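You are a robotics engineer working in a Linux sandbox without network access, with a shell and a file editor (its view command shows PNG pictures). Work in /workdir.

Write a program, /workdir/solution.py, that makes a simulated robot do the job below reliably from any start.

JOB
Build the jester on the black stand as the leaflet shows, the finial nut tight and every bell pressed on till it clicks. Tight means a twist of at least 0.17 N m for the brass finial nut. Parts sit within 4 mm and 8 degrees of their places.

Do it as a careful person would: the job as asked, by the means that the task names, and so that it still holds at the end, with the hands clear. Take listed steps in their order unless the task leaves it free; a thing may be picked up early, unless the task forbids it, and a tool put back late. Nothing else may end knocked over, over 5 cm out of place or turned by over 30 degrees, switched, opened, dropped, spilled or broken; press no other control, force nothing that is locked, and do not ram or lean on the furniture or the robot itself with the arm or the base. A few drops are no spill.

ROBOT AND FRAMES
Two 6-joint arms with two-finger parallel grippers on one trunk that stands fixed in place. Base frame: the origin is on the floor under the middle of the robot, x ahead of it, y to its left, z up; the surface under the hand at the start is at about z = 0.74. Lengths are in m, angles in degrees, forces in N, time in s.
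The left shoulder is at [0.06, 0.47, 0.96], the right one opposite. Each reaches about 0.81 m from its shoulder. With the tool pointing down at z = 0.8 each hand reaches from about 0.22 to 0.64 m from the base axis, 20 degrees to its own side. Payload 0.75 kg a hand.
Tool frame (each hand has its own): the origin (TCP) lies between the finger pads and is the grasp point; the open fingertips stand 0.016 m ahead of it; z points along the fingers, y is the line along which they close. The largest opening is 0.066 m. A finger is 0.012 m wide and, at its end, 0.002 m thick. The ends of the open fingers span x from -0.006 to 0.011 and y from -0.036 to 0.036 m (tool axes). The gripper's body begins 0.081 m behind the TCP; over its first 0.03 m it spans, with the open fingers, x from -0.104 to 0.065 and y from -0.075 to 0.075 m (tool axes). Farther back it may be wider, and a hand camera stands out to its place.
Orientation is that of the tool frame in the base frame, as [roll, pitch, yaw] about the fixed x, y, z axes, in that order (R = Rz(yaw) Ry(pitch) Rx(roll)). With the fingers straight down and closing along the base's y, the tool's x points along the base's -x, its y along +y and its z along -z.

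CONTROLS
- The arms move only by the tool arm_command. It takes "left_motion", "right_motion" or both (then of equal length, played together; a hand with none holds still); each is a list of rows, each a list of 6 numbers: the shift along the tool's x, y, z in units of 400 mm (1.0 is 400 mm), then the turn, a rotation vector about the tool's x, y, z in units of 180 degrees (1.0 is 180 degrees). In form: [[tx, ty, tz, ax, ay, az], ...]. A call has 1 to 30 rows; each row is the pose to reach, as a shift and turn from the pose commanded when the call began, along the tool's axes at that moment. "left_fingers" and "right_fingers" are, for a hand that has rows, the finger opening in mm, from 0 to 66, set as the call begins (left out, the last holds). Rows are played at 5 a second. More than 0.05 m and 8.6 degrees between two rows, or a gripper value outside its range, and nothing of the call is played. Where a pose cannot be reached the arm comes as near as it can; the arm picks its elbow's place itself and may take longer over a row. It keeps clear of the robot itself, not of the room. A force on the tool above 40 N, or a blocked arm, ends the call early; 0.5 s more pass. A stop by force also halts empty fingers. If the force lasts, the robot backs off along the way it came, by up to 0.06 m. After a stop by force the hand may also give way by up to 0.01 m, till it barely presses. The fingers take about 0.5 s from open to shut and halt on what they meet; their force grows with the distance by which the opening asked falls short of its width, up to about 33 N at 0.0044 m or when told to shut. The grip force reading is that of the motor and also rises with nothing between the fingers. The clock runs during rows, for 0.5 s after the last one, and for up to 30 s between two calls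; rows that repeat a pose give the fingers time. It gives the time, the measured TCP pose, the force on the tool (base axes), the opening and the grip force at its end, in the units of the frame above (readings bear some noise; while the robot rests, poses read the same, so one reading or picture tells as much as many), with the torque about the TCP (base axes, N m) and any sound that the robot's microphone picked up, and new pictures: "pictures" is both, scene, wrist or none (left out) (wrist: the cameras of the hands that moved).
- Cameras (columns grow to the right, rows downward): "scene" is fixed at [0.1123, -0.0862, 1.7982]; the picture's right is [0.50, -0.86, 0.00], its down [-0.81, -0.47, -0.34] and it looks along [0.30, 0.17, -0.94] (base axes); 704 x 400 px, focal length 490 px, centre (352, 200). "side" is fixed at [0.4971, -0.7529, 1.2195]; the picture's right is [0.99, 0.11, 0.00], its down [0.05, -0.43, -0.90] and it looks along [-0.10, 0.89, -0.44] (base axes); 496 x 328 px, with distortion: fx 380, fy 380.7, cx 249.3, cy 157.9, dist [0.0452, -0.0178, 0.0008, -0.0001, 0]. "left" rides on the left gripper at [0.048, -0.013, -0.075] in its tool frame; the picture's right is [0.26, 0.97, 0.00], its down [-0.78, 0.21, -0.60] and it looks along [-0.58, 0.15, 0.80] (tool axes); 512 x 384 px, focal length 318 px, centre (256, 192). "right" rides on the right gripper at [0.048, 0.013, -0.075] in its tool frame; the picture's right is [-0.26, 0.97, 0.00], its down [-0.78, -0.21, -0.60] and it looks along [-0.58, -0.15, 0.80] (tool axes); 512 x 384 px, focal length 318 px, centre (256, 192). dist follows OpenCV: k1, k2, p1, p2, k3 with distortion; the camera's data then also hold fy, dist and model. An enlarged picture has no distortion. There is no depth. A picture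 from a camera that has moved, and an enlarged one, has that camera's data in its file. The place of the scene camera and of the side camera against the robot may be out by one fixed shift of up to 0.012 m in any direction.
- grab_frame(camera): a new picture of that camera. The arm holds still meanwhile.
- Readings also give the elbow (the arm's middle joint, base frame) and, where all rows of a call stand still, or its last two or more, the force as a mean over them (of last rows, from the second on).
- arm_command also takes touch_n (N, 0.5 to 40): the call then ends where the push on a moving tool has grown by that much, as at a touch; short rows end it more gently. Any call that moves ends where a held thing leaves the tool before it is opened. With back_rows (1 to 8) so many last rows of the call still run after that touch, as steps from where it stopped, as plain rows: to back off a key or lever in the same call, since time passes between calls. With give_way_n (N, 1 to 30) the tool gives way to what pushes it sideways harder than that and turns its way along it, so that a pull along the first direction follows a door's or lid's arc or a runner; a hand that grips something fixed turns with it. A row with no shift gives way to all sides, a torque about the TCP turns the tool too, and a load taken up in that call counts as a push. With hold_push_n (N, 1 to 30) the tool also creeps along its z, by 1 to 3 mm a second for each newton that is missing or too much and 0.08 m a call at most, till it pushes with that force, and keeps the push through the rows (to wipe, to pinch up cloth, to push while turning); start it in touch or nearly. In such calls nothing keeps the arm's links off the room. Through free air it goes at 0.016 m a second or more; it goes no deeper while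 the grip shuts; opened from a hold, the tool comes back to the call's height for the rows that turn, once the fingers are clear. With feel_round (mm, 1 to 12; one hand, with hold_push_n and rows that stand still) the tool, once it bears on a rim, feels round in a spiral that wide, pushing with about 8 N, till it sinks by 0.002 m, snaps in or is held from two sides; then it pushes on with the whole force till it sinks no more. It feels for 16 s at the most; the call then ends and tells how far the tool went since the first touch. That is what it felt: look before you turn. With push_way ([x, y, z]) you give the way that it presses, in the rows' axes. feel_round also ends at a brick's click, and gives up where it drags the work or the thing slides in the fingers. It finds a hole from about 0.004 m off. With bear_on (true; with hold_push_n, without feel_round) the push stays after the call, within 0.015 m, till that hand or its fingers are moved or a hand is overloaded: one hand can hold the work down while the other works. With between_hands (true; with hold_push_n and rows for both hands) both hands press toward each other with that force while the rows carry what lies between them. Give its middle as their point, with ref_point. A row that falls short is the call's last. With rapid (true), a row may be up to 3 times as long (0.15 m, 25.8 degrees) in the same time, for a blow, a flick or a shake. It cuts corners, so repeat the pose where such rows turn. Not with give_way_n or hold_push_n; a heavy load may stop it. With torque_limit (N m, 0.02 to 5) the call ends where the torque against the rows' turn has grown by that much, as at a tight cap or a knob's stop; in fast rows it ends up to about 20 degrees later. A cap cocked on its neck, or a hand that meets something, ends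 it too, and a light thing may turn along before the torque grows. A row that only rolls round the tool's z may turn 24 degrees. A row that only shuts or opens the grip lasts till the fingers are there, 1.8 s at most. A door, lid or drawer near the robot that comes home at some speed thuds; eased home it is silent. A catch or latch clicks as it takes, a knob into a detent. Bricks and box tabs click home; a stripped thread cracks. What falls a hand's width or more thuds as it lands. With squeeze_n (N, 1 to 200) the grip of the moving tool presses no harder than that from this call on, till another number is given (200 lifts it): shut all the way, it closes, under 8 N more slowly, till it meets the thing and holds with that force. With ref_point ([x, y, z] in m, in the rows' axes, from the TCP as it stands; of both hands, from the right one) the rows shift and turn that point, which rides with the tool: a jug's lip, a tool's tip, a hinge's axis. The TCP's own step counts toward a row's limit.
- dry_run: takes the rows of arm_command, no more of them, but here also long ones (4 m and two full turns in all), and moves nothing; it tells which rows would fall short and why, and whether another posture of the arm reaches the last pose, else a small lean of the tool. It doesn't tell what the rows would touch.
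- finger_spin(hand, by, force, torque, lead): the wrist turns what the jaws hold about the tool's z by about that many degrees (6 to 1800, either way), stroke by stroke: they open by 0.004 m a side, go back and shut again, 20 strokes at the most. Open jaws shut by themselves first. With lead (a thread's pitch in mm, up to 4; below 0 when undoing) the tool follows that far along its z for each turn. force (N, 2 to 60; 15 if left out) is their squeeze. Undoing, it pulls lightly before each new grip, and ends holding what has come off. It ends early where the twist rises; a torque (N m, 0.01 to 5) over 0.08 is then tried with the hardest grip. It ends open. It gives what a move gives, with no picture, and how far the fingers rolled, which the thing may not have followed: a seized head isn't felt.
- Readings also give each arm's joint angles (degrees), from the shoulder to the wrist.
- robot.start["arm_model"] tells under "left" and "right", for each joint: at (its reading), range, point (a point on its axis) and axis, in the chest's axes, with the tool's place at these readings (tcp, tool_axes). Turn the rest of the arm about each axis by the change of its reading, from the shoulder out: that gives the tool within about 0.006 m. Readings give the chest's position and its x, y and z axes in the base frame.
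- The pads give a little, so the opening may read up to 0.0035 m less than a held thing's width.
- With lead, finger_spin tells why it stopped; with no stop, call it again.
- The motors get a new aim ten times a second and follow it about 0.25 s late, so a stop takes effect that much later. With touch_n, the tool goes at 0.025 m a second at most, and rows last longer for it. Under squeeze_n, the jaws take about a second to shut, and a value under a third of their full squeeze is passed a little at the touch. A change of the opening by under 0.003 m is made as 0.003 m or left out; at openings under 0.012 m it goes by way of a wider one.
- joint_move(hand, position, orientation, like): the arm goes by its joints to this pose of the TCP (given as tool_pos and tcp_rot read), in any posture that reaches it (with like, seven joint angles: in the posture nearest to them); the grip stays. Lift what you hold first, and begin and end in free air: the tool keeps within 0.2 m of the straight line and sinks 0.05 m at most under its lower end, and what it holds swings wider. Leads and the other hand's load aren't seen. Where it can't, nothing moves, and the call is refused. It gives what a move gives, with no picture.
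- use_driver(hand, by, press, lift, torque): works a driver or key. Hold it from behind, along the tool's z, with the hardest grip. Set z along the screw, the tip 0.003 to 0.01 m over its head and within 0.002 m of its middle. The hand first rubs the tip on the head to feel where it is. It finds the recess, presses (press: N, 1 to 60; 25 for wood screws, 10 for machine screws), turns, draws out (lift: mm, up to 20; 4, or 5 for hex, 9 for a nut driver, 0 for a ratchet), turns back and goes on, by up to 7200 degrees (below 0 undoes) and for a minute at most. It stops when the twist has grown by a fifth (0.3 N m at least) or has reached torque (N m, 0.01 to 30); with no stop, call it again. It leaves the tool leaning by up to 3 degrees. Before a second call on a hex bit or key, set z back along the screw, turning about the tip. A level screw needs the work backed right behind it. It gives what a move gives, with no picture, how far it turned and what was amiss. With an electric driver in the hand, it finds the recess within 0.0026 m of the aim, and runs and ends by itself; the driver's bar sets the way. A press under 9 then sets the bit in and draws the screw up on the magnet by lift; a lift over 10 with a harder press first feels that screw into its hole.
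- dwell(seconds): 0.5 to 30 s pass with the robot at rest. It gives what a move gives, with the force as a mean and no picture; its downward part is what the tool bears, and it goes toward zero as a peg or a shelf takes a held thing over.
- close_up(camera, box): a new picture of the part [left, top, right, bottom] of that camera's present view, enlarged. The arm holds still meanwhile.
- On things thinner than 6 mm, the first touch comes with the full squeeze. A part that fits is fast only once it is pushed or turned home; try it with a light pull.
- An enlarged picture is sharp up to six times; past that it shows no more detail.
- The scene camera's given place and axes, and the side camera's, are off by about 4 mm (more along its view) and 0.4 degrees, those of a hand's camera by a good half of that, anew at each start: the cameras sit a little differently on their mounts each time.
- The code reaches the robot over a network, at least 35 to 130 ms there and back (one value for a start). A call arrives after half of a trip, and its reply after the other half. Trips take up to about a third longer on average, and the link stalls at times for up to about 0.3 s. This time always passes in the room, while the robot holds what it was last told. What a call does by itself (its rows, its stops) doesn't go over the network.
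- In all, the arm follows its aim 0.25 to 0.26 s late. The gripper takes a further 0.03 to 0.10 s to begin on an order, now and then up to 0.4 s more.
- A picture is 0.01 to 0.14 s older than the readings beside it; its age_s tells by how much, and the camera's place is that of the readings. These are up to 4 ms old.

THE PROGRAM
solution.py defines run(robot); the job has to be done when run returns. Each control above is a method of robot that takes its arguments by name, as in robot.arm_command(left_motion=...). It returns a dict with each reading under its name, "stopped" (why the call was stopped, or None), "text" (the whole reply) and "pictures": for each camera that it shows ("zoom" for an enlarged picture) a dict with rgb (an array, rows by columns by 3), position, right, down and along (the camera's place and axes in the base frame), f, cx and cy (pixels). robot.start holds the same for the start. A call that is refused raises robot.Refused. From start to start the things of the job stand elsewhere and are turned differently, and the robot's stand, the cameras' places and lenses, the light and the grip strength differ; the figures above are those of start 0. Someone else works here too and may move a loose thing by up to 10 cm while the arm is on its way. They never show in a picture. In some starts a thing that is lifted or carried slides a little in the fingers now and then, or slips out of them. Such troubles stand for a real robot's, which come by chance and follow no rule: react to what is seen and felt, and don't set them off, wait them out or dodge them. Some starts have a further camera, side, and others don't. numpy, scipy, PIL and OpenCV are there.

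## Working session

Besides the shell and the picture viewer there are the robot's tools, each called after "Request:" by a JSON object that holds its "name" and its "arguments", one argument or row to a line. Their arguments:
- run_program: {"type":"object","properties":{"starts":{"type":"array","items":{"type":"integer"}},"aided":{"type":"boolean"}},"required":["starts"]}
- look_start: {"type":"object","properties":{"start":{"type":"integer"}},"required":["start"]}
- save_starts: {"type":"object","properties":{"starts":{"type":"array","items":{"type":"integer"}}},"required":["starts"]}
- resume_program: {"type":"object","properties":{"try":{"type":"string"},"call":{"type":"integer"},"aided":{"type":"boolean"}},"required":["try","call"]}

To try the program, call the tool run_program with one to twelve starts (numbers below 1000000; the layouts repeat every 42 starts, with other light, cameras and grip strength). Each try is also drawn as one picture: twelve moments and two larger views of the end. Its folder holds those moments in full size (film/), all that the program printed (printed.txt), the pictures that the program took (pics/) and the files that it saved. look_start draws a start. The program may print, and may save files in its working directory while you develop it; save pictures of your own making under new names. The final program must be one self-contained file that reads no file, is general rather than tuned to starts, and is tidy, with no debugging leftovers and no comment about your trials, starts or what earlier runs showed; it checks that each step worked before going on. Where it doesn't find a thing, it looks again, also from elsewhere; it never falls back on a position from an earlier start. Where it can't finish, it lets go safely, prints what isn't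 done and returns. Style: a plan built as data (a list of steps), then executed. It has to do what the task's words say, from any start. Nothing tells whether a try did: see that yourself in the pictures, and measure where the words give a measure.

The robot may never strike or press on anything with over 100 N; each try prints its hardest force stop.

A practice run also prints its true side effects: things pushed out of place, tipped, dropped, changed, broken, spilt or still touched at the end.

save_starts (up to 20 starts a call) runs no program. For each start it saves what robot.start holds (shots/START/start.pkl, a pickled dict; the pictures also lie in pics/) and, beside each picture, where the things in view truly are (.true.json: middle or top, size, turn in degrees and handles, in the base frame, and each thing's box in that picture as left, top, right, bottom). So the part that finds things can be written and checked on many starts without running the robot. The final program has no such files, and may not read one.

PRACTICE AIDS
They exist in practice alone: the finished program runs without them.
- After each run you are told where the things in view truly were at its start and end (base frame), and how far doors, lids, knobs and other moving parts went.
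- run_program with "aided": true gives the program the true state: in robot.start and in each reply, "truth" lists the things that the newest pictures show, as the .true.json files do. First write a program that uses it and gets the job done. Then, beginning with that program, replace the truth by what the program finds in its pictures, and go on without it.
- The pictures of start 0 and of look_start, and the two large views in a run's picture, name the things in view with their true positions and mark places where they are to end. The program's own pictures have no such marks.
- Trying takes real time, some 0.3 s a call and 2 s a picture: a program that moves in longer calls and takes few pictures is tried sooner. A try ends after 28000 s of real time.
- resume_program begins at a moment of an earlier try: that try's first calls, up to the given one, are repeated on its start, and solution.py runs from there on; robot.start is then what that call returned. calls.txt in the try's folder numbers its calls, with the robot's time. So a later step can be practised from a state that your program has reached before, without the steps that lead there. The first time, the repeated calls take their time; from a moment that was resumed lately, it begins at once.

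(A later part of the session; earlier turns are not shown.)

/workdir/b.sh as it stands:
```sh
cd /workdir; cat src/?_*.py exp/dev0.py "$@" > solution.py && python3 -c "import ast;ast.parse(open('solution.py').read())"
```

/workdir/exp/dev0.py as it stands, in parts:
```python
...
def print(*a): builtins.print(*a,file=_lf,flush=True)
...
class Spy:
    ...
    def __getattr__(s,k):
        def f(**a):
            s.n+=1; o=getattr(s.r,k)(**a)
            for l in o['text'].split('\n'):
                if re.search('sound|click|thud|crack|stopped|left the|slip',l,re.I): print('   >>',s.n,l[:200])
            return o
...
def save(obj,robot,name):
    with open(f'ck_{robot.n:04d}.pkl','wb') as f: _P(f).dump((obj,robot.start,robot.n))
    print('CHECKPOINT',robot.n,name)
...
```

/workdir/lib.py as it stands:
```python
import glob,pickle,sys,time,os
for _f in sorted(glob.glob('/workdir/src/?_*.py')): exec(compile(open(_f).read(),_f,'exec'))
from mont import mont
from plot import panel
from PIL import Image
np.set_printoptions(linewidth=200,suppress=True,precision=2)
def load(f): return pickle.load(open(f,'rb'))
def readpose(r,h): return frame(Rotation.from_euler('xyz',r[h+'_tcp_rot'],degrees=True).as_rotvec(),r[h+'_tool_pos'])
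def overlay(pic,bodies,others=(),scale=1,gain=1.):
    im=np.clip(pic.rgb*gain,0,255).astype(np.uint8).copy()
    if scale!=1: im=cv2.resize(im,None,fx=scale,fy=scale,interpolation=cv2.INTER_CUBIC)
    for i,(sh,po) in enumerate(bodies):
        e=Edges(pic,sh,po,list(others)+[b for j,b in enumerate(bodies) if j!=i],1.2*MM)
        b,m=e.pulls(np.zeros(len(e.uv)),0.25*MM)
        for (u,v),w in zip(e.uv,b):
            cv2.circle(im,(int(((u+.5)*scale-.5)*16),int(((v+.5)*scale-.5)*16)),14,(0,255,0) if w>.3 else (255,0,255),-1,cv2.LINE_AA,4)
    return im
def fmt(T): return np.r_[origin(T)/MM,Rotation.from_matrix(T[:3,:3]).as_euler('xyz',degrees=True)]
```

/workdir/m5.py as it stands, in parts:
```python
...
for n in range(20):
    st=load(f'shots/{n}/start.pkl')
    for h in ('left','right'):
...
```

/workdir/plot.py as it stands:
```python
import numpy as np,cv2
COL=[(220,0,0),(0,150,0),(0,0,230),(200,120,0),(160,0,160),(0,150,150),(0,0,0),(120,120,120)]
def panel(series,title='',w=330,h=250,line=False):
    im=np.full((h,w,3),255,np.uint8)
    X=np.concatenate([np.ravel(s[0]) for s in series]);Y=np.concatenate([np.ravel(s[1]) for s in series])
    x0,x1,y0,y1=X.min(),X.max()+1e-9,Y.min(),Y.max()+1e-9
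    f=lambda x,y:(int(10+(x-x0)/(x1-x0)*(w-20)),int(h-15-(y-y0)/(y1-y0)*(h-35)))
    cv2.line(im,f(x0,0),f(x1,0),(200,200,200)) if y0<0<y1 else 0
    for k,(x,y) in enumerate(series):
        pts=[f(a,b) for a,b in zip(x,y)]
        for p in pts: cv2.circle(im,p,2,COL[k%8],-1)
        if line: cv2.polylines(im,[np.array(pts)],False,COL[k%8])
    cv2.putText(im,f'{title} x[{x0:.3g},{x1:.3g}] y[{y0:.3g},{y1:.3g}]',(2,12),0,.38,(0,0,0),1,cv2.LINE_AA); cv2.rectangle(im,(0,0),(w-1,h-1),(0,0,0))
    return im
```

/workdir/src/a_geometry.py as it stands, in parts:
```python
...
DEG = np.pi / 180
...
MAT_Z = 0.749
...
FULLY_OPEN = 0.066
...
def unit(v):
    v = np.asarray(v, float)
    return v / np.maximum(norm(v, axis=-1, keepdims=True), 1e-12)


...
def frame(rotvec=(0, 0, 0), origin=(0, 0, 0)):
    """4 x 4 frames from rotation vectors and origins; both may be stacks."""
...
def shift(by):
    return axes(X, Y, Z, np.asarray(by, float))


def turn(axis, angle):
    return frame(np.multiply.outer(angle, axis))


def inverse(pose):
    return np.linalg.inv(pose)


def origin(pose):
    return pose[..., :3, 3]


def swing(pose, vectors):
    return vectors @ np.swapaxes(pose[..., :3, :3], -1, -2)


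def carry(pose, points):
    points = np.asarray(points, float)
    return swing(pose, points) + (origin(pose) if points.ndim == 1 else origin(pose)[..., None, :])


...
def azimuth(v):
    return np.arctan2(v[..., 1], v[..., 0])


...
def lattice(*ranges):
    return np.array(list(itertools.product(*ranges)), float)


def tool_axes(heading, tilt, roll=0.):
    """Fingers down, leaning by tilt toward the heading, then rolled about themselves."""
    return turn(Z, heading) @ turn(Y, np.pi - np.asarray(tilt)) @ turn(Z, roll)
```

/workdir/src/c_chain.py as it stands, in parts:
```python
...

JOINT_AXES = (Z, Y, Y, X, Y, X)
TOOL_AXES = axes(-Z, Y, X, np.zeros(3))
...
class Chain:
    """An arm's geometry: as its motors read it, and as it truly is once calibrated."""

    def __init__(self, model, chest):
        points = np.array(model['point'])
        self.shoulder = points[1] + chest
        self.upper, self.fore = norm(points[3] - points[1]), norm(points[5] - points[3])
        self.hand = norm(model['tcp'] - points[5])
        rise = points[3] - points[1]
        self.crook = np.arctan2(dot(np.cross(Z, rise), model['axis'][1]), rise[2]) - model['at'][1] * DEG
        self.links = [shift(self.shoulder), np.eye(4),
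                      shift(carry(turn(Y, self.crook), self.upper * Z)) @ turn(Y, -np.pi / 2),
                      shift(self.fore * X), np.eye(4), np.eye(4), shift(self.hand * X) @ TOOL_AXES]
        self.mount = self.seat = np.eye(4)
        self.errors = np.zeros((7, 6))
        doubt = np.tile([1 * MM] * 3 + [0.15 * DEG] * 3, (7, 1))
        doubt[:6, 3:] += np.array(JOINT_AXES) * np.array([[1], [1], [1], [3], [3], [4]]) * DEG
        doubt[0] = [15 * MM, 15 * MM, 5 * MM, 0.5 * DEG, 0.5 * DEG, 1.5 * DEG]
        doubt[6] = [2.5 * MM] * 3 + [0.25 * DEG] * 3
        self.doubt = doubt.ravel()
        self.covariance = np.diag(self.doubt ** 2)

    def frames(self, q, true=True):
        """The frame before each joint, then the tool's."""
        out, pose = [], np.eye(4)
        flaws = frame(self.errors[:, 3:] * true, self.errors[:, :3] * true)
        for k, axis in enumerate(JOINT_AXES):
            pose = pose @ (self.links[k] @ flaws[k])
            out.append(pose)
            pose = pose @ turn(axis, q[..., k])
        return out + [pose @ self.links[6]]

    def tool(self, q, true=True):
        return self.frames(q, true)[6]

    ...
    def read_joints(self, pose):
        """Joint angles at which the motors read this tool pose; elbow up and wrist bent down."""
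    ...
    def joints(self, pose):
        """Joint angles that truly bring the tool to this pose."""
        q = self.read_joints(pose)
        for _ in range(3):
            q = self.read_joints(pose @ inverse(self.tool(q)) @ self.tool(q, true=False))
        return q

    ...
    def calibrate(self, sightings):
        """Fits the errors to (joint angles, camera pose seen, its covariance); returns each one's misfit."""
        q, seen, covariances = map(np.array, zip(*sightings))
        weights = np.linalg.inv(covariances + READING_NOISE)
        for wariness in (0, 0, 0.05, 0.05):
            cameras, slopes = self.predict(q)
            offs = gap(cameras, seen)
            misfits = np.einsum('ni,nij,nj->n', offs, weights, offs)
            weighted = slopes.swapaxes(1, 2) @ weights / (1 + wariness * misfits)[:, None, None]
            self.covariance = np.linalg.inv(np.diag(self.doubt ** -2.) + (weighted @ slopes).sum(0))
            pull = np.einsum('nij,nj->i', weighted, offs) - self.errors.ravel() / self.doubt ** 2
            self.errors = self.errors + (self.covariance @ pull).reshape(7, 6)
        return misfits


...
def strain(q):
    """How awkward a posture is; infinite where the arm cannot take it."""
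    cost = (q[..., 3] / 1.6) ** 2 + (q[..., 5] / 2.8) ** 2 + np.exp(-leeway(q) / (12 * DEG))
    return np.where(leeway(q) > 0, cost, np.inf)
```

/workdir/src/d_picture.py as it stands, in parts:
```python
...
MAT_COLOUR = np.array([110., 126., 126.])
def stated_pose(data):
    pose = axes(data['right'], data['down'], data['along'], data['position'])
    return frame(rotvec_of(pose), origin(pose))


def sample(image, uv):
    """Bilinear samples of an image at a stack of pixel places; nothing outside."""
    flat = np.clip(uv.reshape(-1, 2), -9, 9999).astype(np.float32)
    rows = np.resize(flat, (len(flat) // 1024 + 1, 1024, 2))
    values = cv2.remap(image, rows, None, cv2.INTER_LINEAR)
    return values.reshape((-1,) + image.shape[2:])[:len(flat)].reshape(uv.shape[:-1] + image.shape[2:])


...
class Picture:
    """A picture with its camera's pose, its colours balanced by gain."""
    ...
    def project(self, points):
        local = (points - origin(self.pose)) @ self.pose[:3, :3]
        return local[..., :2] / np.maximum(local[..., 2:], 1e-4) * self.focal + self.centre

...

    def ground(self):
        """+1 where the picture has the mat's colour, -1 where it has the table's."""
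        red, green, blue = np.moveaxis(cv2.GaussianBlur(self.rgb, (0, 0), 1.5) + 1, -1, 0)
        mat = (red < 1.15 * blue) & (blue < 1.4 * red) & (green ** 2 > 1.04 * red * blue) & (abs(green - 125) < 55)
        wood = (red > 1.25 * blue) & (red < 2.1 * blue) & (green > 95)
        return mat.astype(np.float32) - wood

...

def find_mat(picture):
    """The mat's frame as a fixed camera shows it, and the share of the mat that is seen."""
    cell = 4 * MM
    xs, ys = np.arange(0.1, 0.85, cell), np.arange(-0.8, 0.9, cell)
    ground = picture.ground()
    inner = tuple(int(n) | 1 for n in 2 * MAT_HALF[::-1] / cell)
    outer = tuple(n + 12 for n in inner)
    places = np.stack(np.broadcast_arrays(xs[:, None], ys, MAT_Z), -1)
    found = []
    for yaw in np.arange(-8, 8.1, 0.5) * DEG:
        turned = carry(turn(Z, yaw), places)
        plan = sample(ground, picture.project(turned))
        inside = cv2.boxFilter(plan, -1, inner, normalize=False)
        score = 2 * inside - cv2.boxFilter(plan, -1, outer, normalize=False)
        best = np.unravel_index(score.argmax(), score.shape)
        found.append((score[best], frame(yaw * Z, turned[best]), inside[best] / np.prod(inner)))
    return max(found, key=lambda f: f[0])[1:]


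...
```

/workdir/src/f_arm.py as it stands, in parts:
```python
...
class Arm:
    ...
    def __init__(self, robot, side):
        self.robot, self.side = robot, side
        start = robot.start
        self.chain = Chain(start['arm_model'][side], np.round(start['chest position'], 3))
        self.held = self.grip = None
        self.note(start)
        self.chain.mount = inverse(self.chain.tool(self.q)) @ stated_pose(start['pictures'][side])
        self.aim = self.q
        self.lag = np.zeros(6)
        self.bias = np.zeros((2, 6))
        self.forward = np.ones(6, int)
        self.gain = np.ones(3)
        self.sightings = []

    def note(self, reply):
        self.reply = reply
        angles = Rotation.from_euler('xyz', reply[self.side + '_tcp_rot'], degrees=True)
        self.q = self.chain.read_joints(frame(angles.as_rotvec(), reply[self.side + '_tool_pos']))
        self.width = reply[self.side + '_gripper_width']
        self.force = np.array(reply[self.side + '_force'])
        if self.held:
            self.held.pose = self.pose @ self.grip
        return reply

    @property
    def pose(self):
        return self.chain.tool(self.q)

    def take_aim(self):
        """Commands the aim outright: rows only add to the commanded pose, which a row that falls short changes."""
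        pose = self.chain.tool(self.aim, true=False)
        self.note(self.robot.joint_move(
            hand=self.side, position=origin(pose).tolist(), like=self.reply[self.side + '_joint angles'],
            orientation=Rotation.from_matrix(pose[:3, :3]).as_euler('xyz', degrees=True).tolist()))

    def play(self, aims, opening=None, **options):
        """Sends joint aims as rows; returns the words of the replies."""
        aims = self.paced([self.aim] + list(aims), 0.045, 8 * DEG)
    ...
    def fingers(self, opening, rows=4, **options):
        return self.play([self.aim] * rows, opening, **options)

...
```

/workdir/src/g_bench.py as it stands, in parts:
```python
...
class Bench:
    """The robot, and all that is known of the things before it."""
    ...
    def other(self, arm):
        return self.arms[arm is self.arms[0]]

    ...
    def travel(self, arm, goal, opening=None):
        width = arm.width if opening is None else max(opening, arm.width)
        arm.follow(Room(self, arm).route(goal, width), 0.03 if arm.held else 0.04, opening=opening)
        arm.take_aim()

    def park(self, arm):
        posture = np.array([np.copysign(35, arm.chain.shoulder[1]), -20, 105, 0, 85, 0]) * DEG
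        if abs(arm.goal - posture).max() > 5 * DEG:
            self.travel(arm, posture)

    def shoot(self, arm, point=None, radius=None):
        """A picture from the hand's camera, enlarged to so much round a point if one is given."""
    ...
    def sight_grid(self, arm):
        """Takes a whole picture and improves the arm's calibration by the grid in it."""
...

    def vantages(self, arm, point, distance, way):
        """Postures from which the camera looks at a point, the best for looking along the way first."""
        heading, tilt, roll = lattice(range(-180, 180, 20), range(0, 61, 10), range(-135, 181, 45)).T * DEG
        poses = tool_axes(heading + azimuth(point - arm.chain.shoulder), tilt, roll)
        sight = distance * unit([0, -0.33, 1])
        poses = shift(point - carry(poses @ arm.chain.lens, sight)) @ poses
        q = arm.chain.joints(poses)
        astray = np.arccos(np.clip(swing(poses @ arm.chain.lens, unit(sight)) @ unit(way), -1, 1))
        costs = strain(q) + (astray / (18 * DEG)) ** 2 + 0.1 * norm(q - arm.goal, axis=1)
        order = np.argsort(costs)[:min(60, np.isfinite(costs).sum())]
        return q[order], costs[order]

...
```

View /workdir/v/a.png

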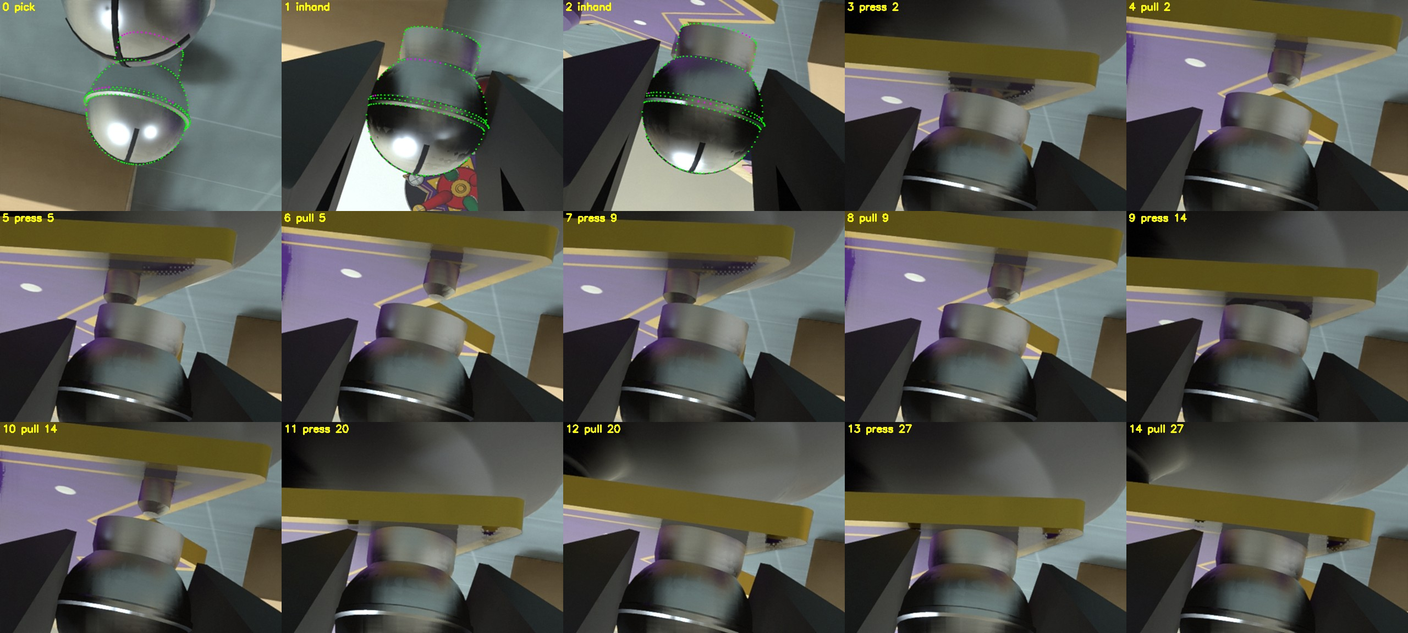

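```bash
cd /workdir && cat mont.py | head -20; python3 - <<'E'
from lib import *
ims=[]
for n in range(20):
    s=load(f'shots/{n}/start.pkl'); d=s['pictures']['scene']; p=Picture(d,stated_pose(d))
    c=sample(p.rgb,p.project(lattice(np.arange(.36,.58,.01),np.arange(-.2,.3,.01),[MAT_Z]))); c=c[c[:,1]>0.6*np.percentile(c[:,1],80)]
    g=MAT_COLOUR/np.median(c,0); p=Picture(d,stated_pose(d),g); m,sh=find_mat(p); print(n,g,fmt(m)[[0,1,5]],round(sh,2),'side' in s['pictures'],origin(p.pose))
    xs,ys=np.arange(.42,-.22,-.003),np.arange(.55,-.55,-.003)
    im=np.clip(sample(p.rgb,p.project(carry(m,np.stack(np.broadcast_arrays(xs[:,None],ys,0.),-1)))),0,255).astype(np.uint8)
    cv2.rectangle(im,(50,int(.26/.003)),(int(.95/.003),int(.58/.003)),(255,0,0),1); cv2.putText(im,str(n),(3,15),0,.5,(255,0,255),2); ims.append(im)
Image.fromarray(np.vstack([np.hstack(ims[i:i+4]) for i in range(0,20,4)])).save('v/a.png')
E
```

```text
import sys
from PIL import Image
def mont(files,out,cols,scale=1.0):
    ims=[Image.open(f).convert('RGB') if isinstance(f,str) else Image.fromarray(f) for f in files]
    w=max(i.width for i in ims);h=max(i.height for i in ims)
    rows=(len(ims)+cols-1)//cols
    M=Image.new('RGB',(w*cols,h*rows))
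    for k,i in enumerate(ims): M.paste(i,((k%cols)*w,(k//cols)*h))
    if scale!=1: M=M.resize((int(M.width*scale),int(M.height*scale)),Image.LANCZOS)
    M.save(out)
if __name__=='__main__':
    mont(sys.argv[4:],sys.argv[1],int(sys.argv[2]),float(sys.argv[3]))
0 [1.09 1.12 1.11] [461.13 127.98  -0.5 ] 0.6 True [ 0.11 -0.09  1.8 ]
1 [1.06 1.17 1.26] [460. -16.   0.] 0.55 True [-0.1  -0.38  1.72]
2 [1.11 1.27 1.3 ] [512.  72.   0.] 0.58 True [0.92 0.73 1.47]
3 [0.96 1.09 1.15] [451.64  96.3   -2.  ] 0.64 True [0.68 0.04 1.85]
4 [0.92 1.02 1.05] [447.53 -55.91  -0.5 ] 0.49 True [-0.08 -0.05  2.08]
5 [0.99 1.07 1.16] [437.6  152.82  -2.  ] 0.31 True [0.03 0.04 1.87]
6 [0.99 1.06 1.12] [450.33  99.87   1.  ] 0.6 True [0.71 0.3  1.76]
7 [1.07 1.11 1.18] [441.75  96.31  -1.  ] 0.46 True [ 0.23 -0.73  1.4 ]
8 [1.06 1.08 1.09] [444.65   0.73  -3.  ] 0.54 True [0.23 0.06 1.83]
9 [0.91 0.98 1.03] [453.51 712.12   1.5 ] 0.61 True [ 0.04 -0.82  1.23]
10 [1.13 1.17 1.26] [460. 140.   0.] 0.16 True [0.22 0.17 1.84]
11 [1.   1.07 1.15] [458.79  72.03  -2.  ] 0.66 True [0.69 0.02 1.84]
12 [1.29 1.41 1.55] [455.35  88.16  -2.  ] 0.5 True [0.16 0.04 1.89]
13 [1.05 1.13 1.2 ] [468. 100.   0.] 0.56 True [0.21 0.06 1.85]
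14 [1.04 1.1  1.14] [438.95  76.73  -2.  ] 0.52 True [0.11 0.12 1.87]
15 [0.97 1.04 1.14] [432.82  92.23  -0.5 ] 0.48 True [ 0.2  -0.02  1.85]
16 [1.42 1.49 1.61] [446.48 175.9    0.5 ] 0.24 True [-0.11 -0.44  1.97]
17 [1.13 1.21 1.25] [511.56  52.47   0.5 ] 0.64 True [0.61 0.15 1.83]
18 [1.12 1.17 1.2 ] [448.58  16.26  -1.5 ] 0.53 True [0.22 0.   1.86]
19 [1.01 1.04 1.04] [462.28 107.95  -3.  ] 0.47 True [ 0.23 -0.7   1.42]
```

View /workdir/v/a.png

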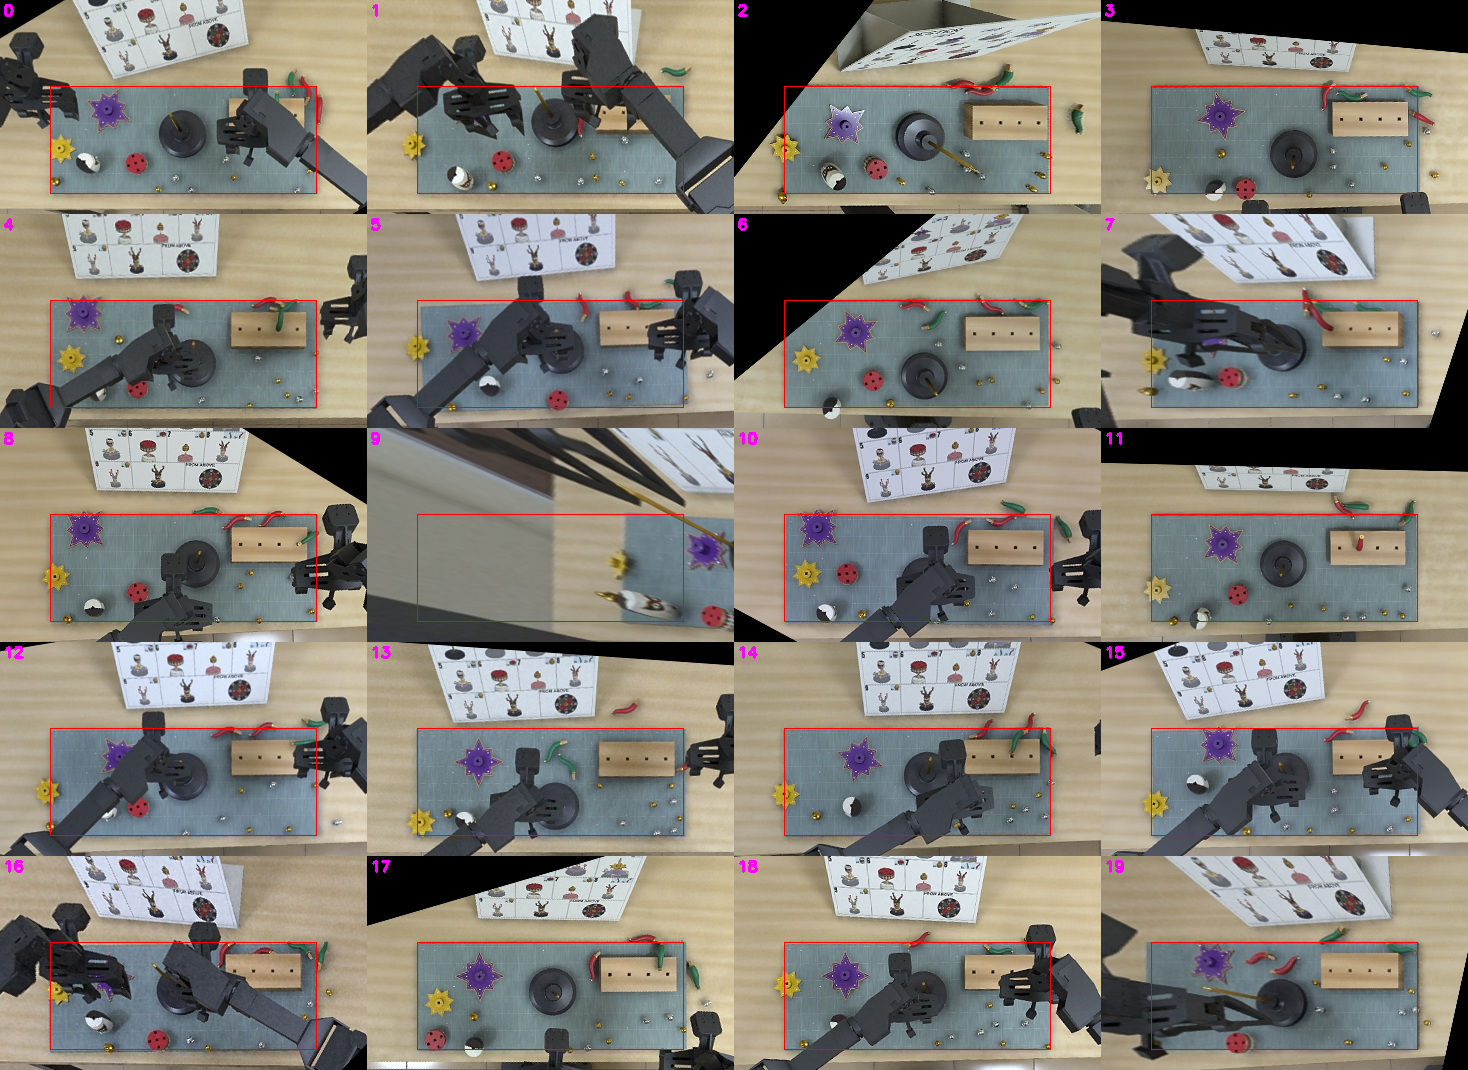

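```bash
cd /workdir && python3 - <<'E'
def sub(f,a,b):
    s=open(f).read(); assert a in s,(f,a); open(f,'w').write(s.replace(a,b))
sub('src/c_chain.py','JOINT_AXES = (Z, Y, Y, X, Y, X)','JOINT_AXES = np.array([Z, Y, Y, X, Y, X])')
sub('src/c_chain.py','''        self.links = [shift(self.shoulder), np.eye(4),
                      shift(carry(turn(Y, self.crook), self.upper * Z)) @ turn(Y, -np.pi / 2),
                      shift(self.fore * X), np.eye(4), np.eye(4), shift(self.hand * X) @ TOOL_AXES]
        self.mount = self.seat = np.eye(4)
        self.errors = np.zeros((7, 6))
''','''        self.links = np.array([shift(self.shoulder), np.eye(4),
                               shift(carry(turn(Y, self.crook), self.upper * Z)) @ turn(Y, -np.pi / 2),
                               shift(self.fore * X), np.eye(4), np.eye(4)])
        self.last_link = shift(self.hand * X) @ TOOL_AXES
        self.mount, self.seat = mount, np.eye(4)
        self.assume(np.zeros((7, 6)))
''')
sub('src/c_chain.py','def __init__(self, model, chest):','def __init__(self, model, chest, mount):')
sub('src/c_chain.py','np.array(JOINT_AXES) * np','JOINT_AXES * np')
sub('src/c_chain.py','''    def frames(self, q, true=True):''','''    def assume(self, errors):
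        """Takes these shifts and turns of the six links and of the camera for the true ones."""
        flaws = frame(errors[:, 3:], errors[:, :3])
        self.errors, self.true_links, self.lens = errors, self.links @ flaws[:6], self.mount @ self.seat @ flaws[6]

    def frames(self, q, true=True):''')
sub('src/c_chain.py','''        flaws = frame(self.errors[:, 3:] * true, self.errors[:, :3] * true)
        for k, axis in enumerate(JOINT_AXES):
            pose = pose @ (self.links[k] @ flaws[k])
            out.append(pose)
            pose = pose @ turn(axis, q[..., k])
        return out + [pose @ self.links[6]]
''','''        turns = frame(q[..., None] * JOINT_AXES)
        for k, link in enumerate(self.true_links if true else self.links):
            out.append(pose @ link)
            pose = out[k] @ turns[..., k, :, :]
        return out + [pose @ self.last_link]
''')
sub('src/c_chain.py','''    @property
    def lens(self):
        """The camera's true frame in the tool's."""
        return self.mount @ self.seat @ frame(self.errors[6, 3:], self.errors[6, :3])

''','')
sub('src/c_chain.py','self.errors = self.errors + (self.covariance @ pull).reshape(7, 6)','self.assume(self.errors + (self.covariance @ pull).reshape(7, 6))')
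sub('src/f_arm.py','''        self.chain = Chain(start['arm_model'][side], np.round(start['chest position'], 3))
        self.held = self.grip = None
        self.note(start)
        self.chain.mount = inverse(self.chain.tool(self.q)) @ stated_pose(start['pictures'][side])
''','''        mount = inverse(self.read_pose(start)) @ stated_pose(start['pictures'][side])
        self.chain = Chain(start['arm_model'][side], np.round(start['chest position'], 3), mount)
        self.held = self.grip = None
        self.note(start)
''')
sub('src/f_arm.py','''    def note(self, reply):
        self.reply = reply
        angles = Rotation.from_euler('xyz', reply[self.side + '_tcp_rot'], degrees=True)
        self.q = self.chain.read_joints(frame(angles.as_rotvec(), reply[self.side + '_tool_pos']))
''','''    def read_pose(self, reply):
        angles = Rotation.from_euler('xyz', reply[self.side + '_tcp_rot'], degrees=True)
        return frame(angles.as_rotvec(), reply[self.side + '_tool_pos'])

    def note(self, reply):
        self.reply = reply
        self.q = self.chain.read_joints(self.read_pose(reply))
''')
sub('src/d_picture.py','''        mat = (red < 1.15 * blue) & (blue < 1.4 * red) & (green ** 2 > 1.04 * red * blue) & (abs(green - 125) < 55)''','''        mat = (red < 1.08 * blue) & (blue < 1.45 * red) & (green ** 2 > 0.95 * red * blue) & (abs(green - 125) < 55)''')
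sub('src/d_picture.py','''def find_mat(picture):''','''def find_mat(pictures):''')
sub('src/d_picture.py','''    ground = picture.ground()
''','''    ground = np.sign(sum(picture.ground() for picture in pictures))
''')
sub('src/d_picture.py','''sample(ground, picture.project(turned))''','''sample(ground, pictures[0].project(turned))''')
sub('src/d_picture.py','''score = 2 * inside - cv2.boxFilter(plan, -1, outer, normalize=False)''','''score = 3 * inside - 2 * cv2.boxFilter(plan, -1, outer, normalize=False)''')
sub('src/d_picture.py','''    def ground(self):''','''    def balance(self, places):
        """The gain that gives the mat its colour, if most of these places that are not hidden show it."""
        colours = sample(self.rgb, self.project(places))
        return MAT_COLOUR / np.median(colours[colours[:, 1] > 0.6 * np.percentile(colours[colours[:, 1] > 0, 1], 75)], 0)

    def ground(self):''')
sub('src/g_bench.py','''    def vantages(self''','''    def overlook(self, arm, point, roll, height=0.33):
        """Brings the camera high over a point, as nearly as it can, the wrist rolled so far."""
        heading, tilt = lattice(range(-180, 180, 15), range(0, 41, 5)).T * DEG
        poses = tool_axes(heading + azimuth(point - arm.chain.shoulder), tilt, heading + roll)
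        cameras = poses @ arm.chain.lens
        sights = swing(cameras, unit([0, -0.1, 1]))
        q = arm.chain.joints(shift(point + sights * height / sights[:, 2:] - origin(cameras)) @ poses)
        self.travel(arm, q[np.argmin(strain(q) + (np.arccos(-sights[:, 2]) / (20 * DEG)) ** 2)], FULLY_OPEN)

    def vantages(self''')
sub('exp/dev0.py',"'sound|click","'heard|sound|click")
E
cat > exp/e15.py <<'E'
OUTLOOKS={'left':[(0,.2,0),(-.04,.33,80),(.04,.3,155),(-.05,.08,-80),(.03,.25,-155),(.02,-.05,40)],
 'right':[(-.04,-.1,0),(.12,-.2,80),(.05,-.3,155),(-.05,-.33,-80),(-.03,-.17,-155),(.12,-.38,-40)]}
def run(robot):
    robot=Spy(robot); B=Bench(robot); B.mat=np.eye(4); raw=[]
    g=robot.grab_frame
    def grab(**k): r=g(**k); raw.append(r['pictures'][k['camera']]); return r
    robot.grab_frame=grab
    for a in B.arms: a.take_aim(); B.park(a)
    ds=[robot.start['pictures']['scene'],robot.grab_frame(camera='scene')['pictures']['scene']]
    gain=Picture(ds[1],stated_pose(ds[1])).balance(lattice(np.arange(.36,.58,.01),np.arange(-.2,.3,.01),[MAT_Z]))
    B.mat,sh=find_mat([Picture(d,stated_pose(d),gain) for d in ds]); print(fmt(B.mat),sh); out=[]
    for a in B.arms:
        ch=a.chain
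        for k,(x,y,r) in enumerate(OUTLOOKS[a.side]):
            B.overlook(a,carry(B.mat,[x,y,0]),r*DEG)
            if k==0: a.gain=B.shoot(a).balance(carry(B.mat,lattice(np.arange(-.14,.14,.005),np.arange(-.38,.38,.005),[0])))
            p=B.sight_grid(a); print(a.side,a.q/DEG,len(a.sightings)); out.append((a.side,a.q,B.other(a).q,raw[-1]))
        print(a.gain,ch.calibrate(a.sightings)); B.park(a)
    a.fingers(None,1); save((B,out,ds),robot,'survey')
E
sh b.sh exp/e15.py
```

```text
(no output)
```

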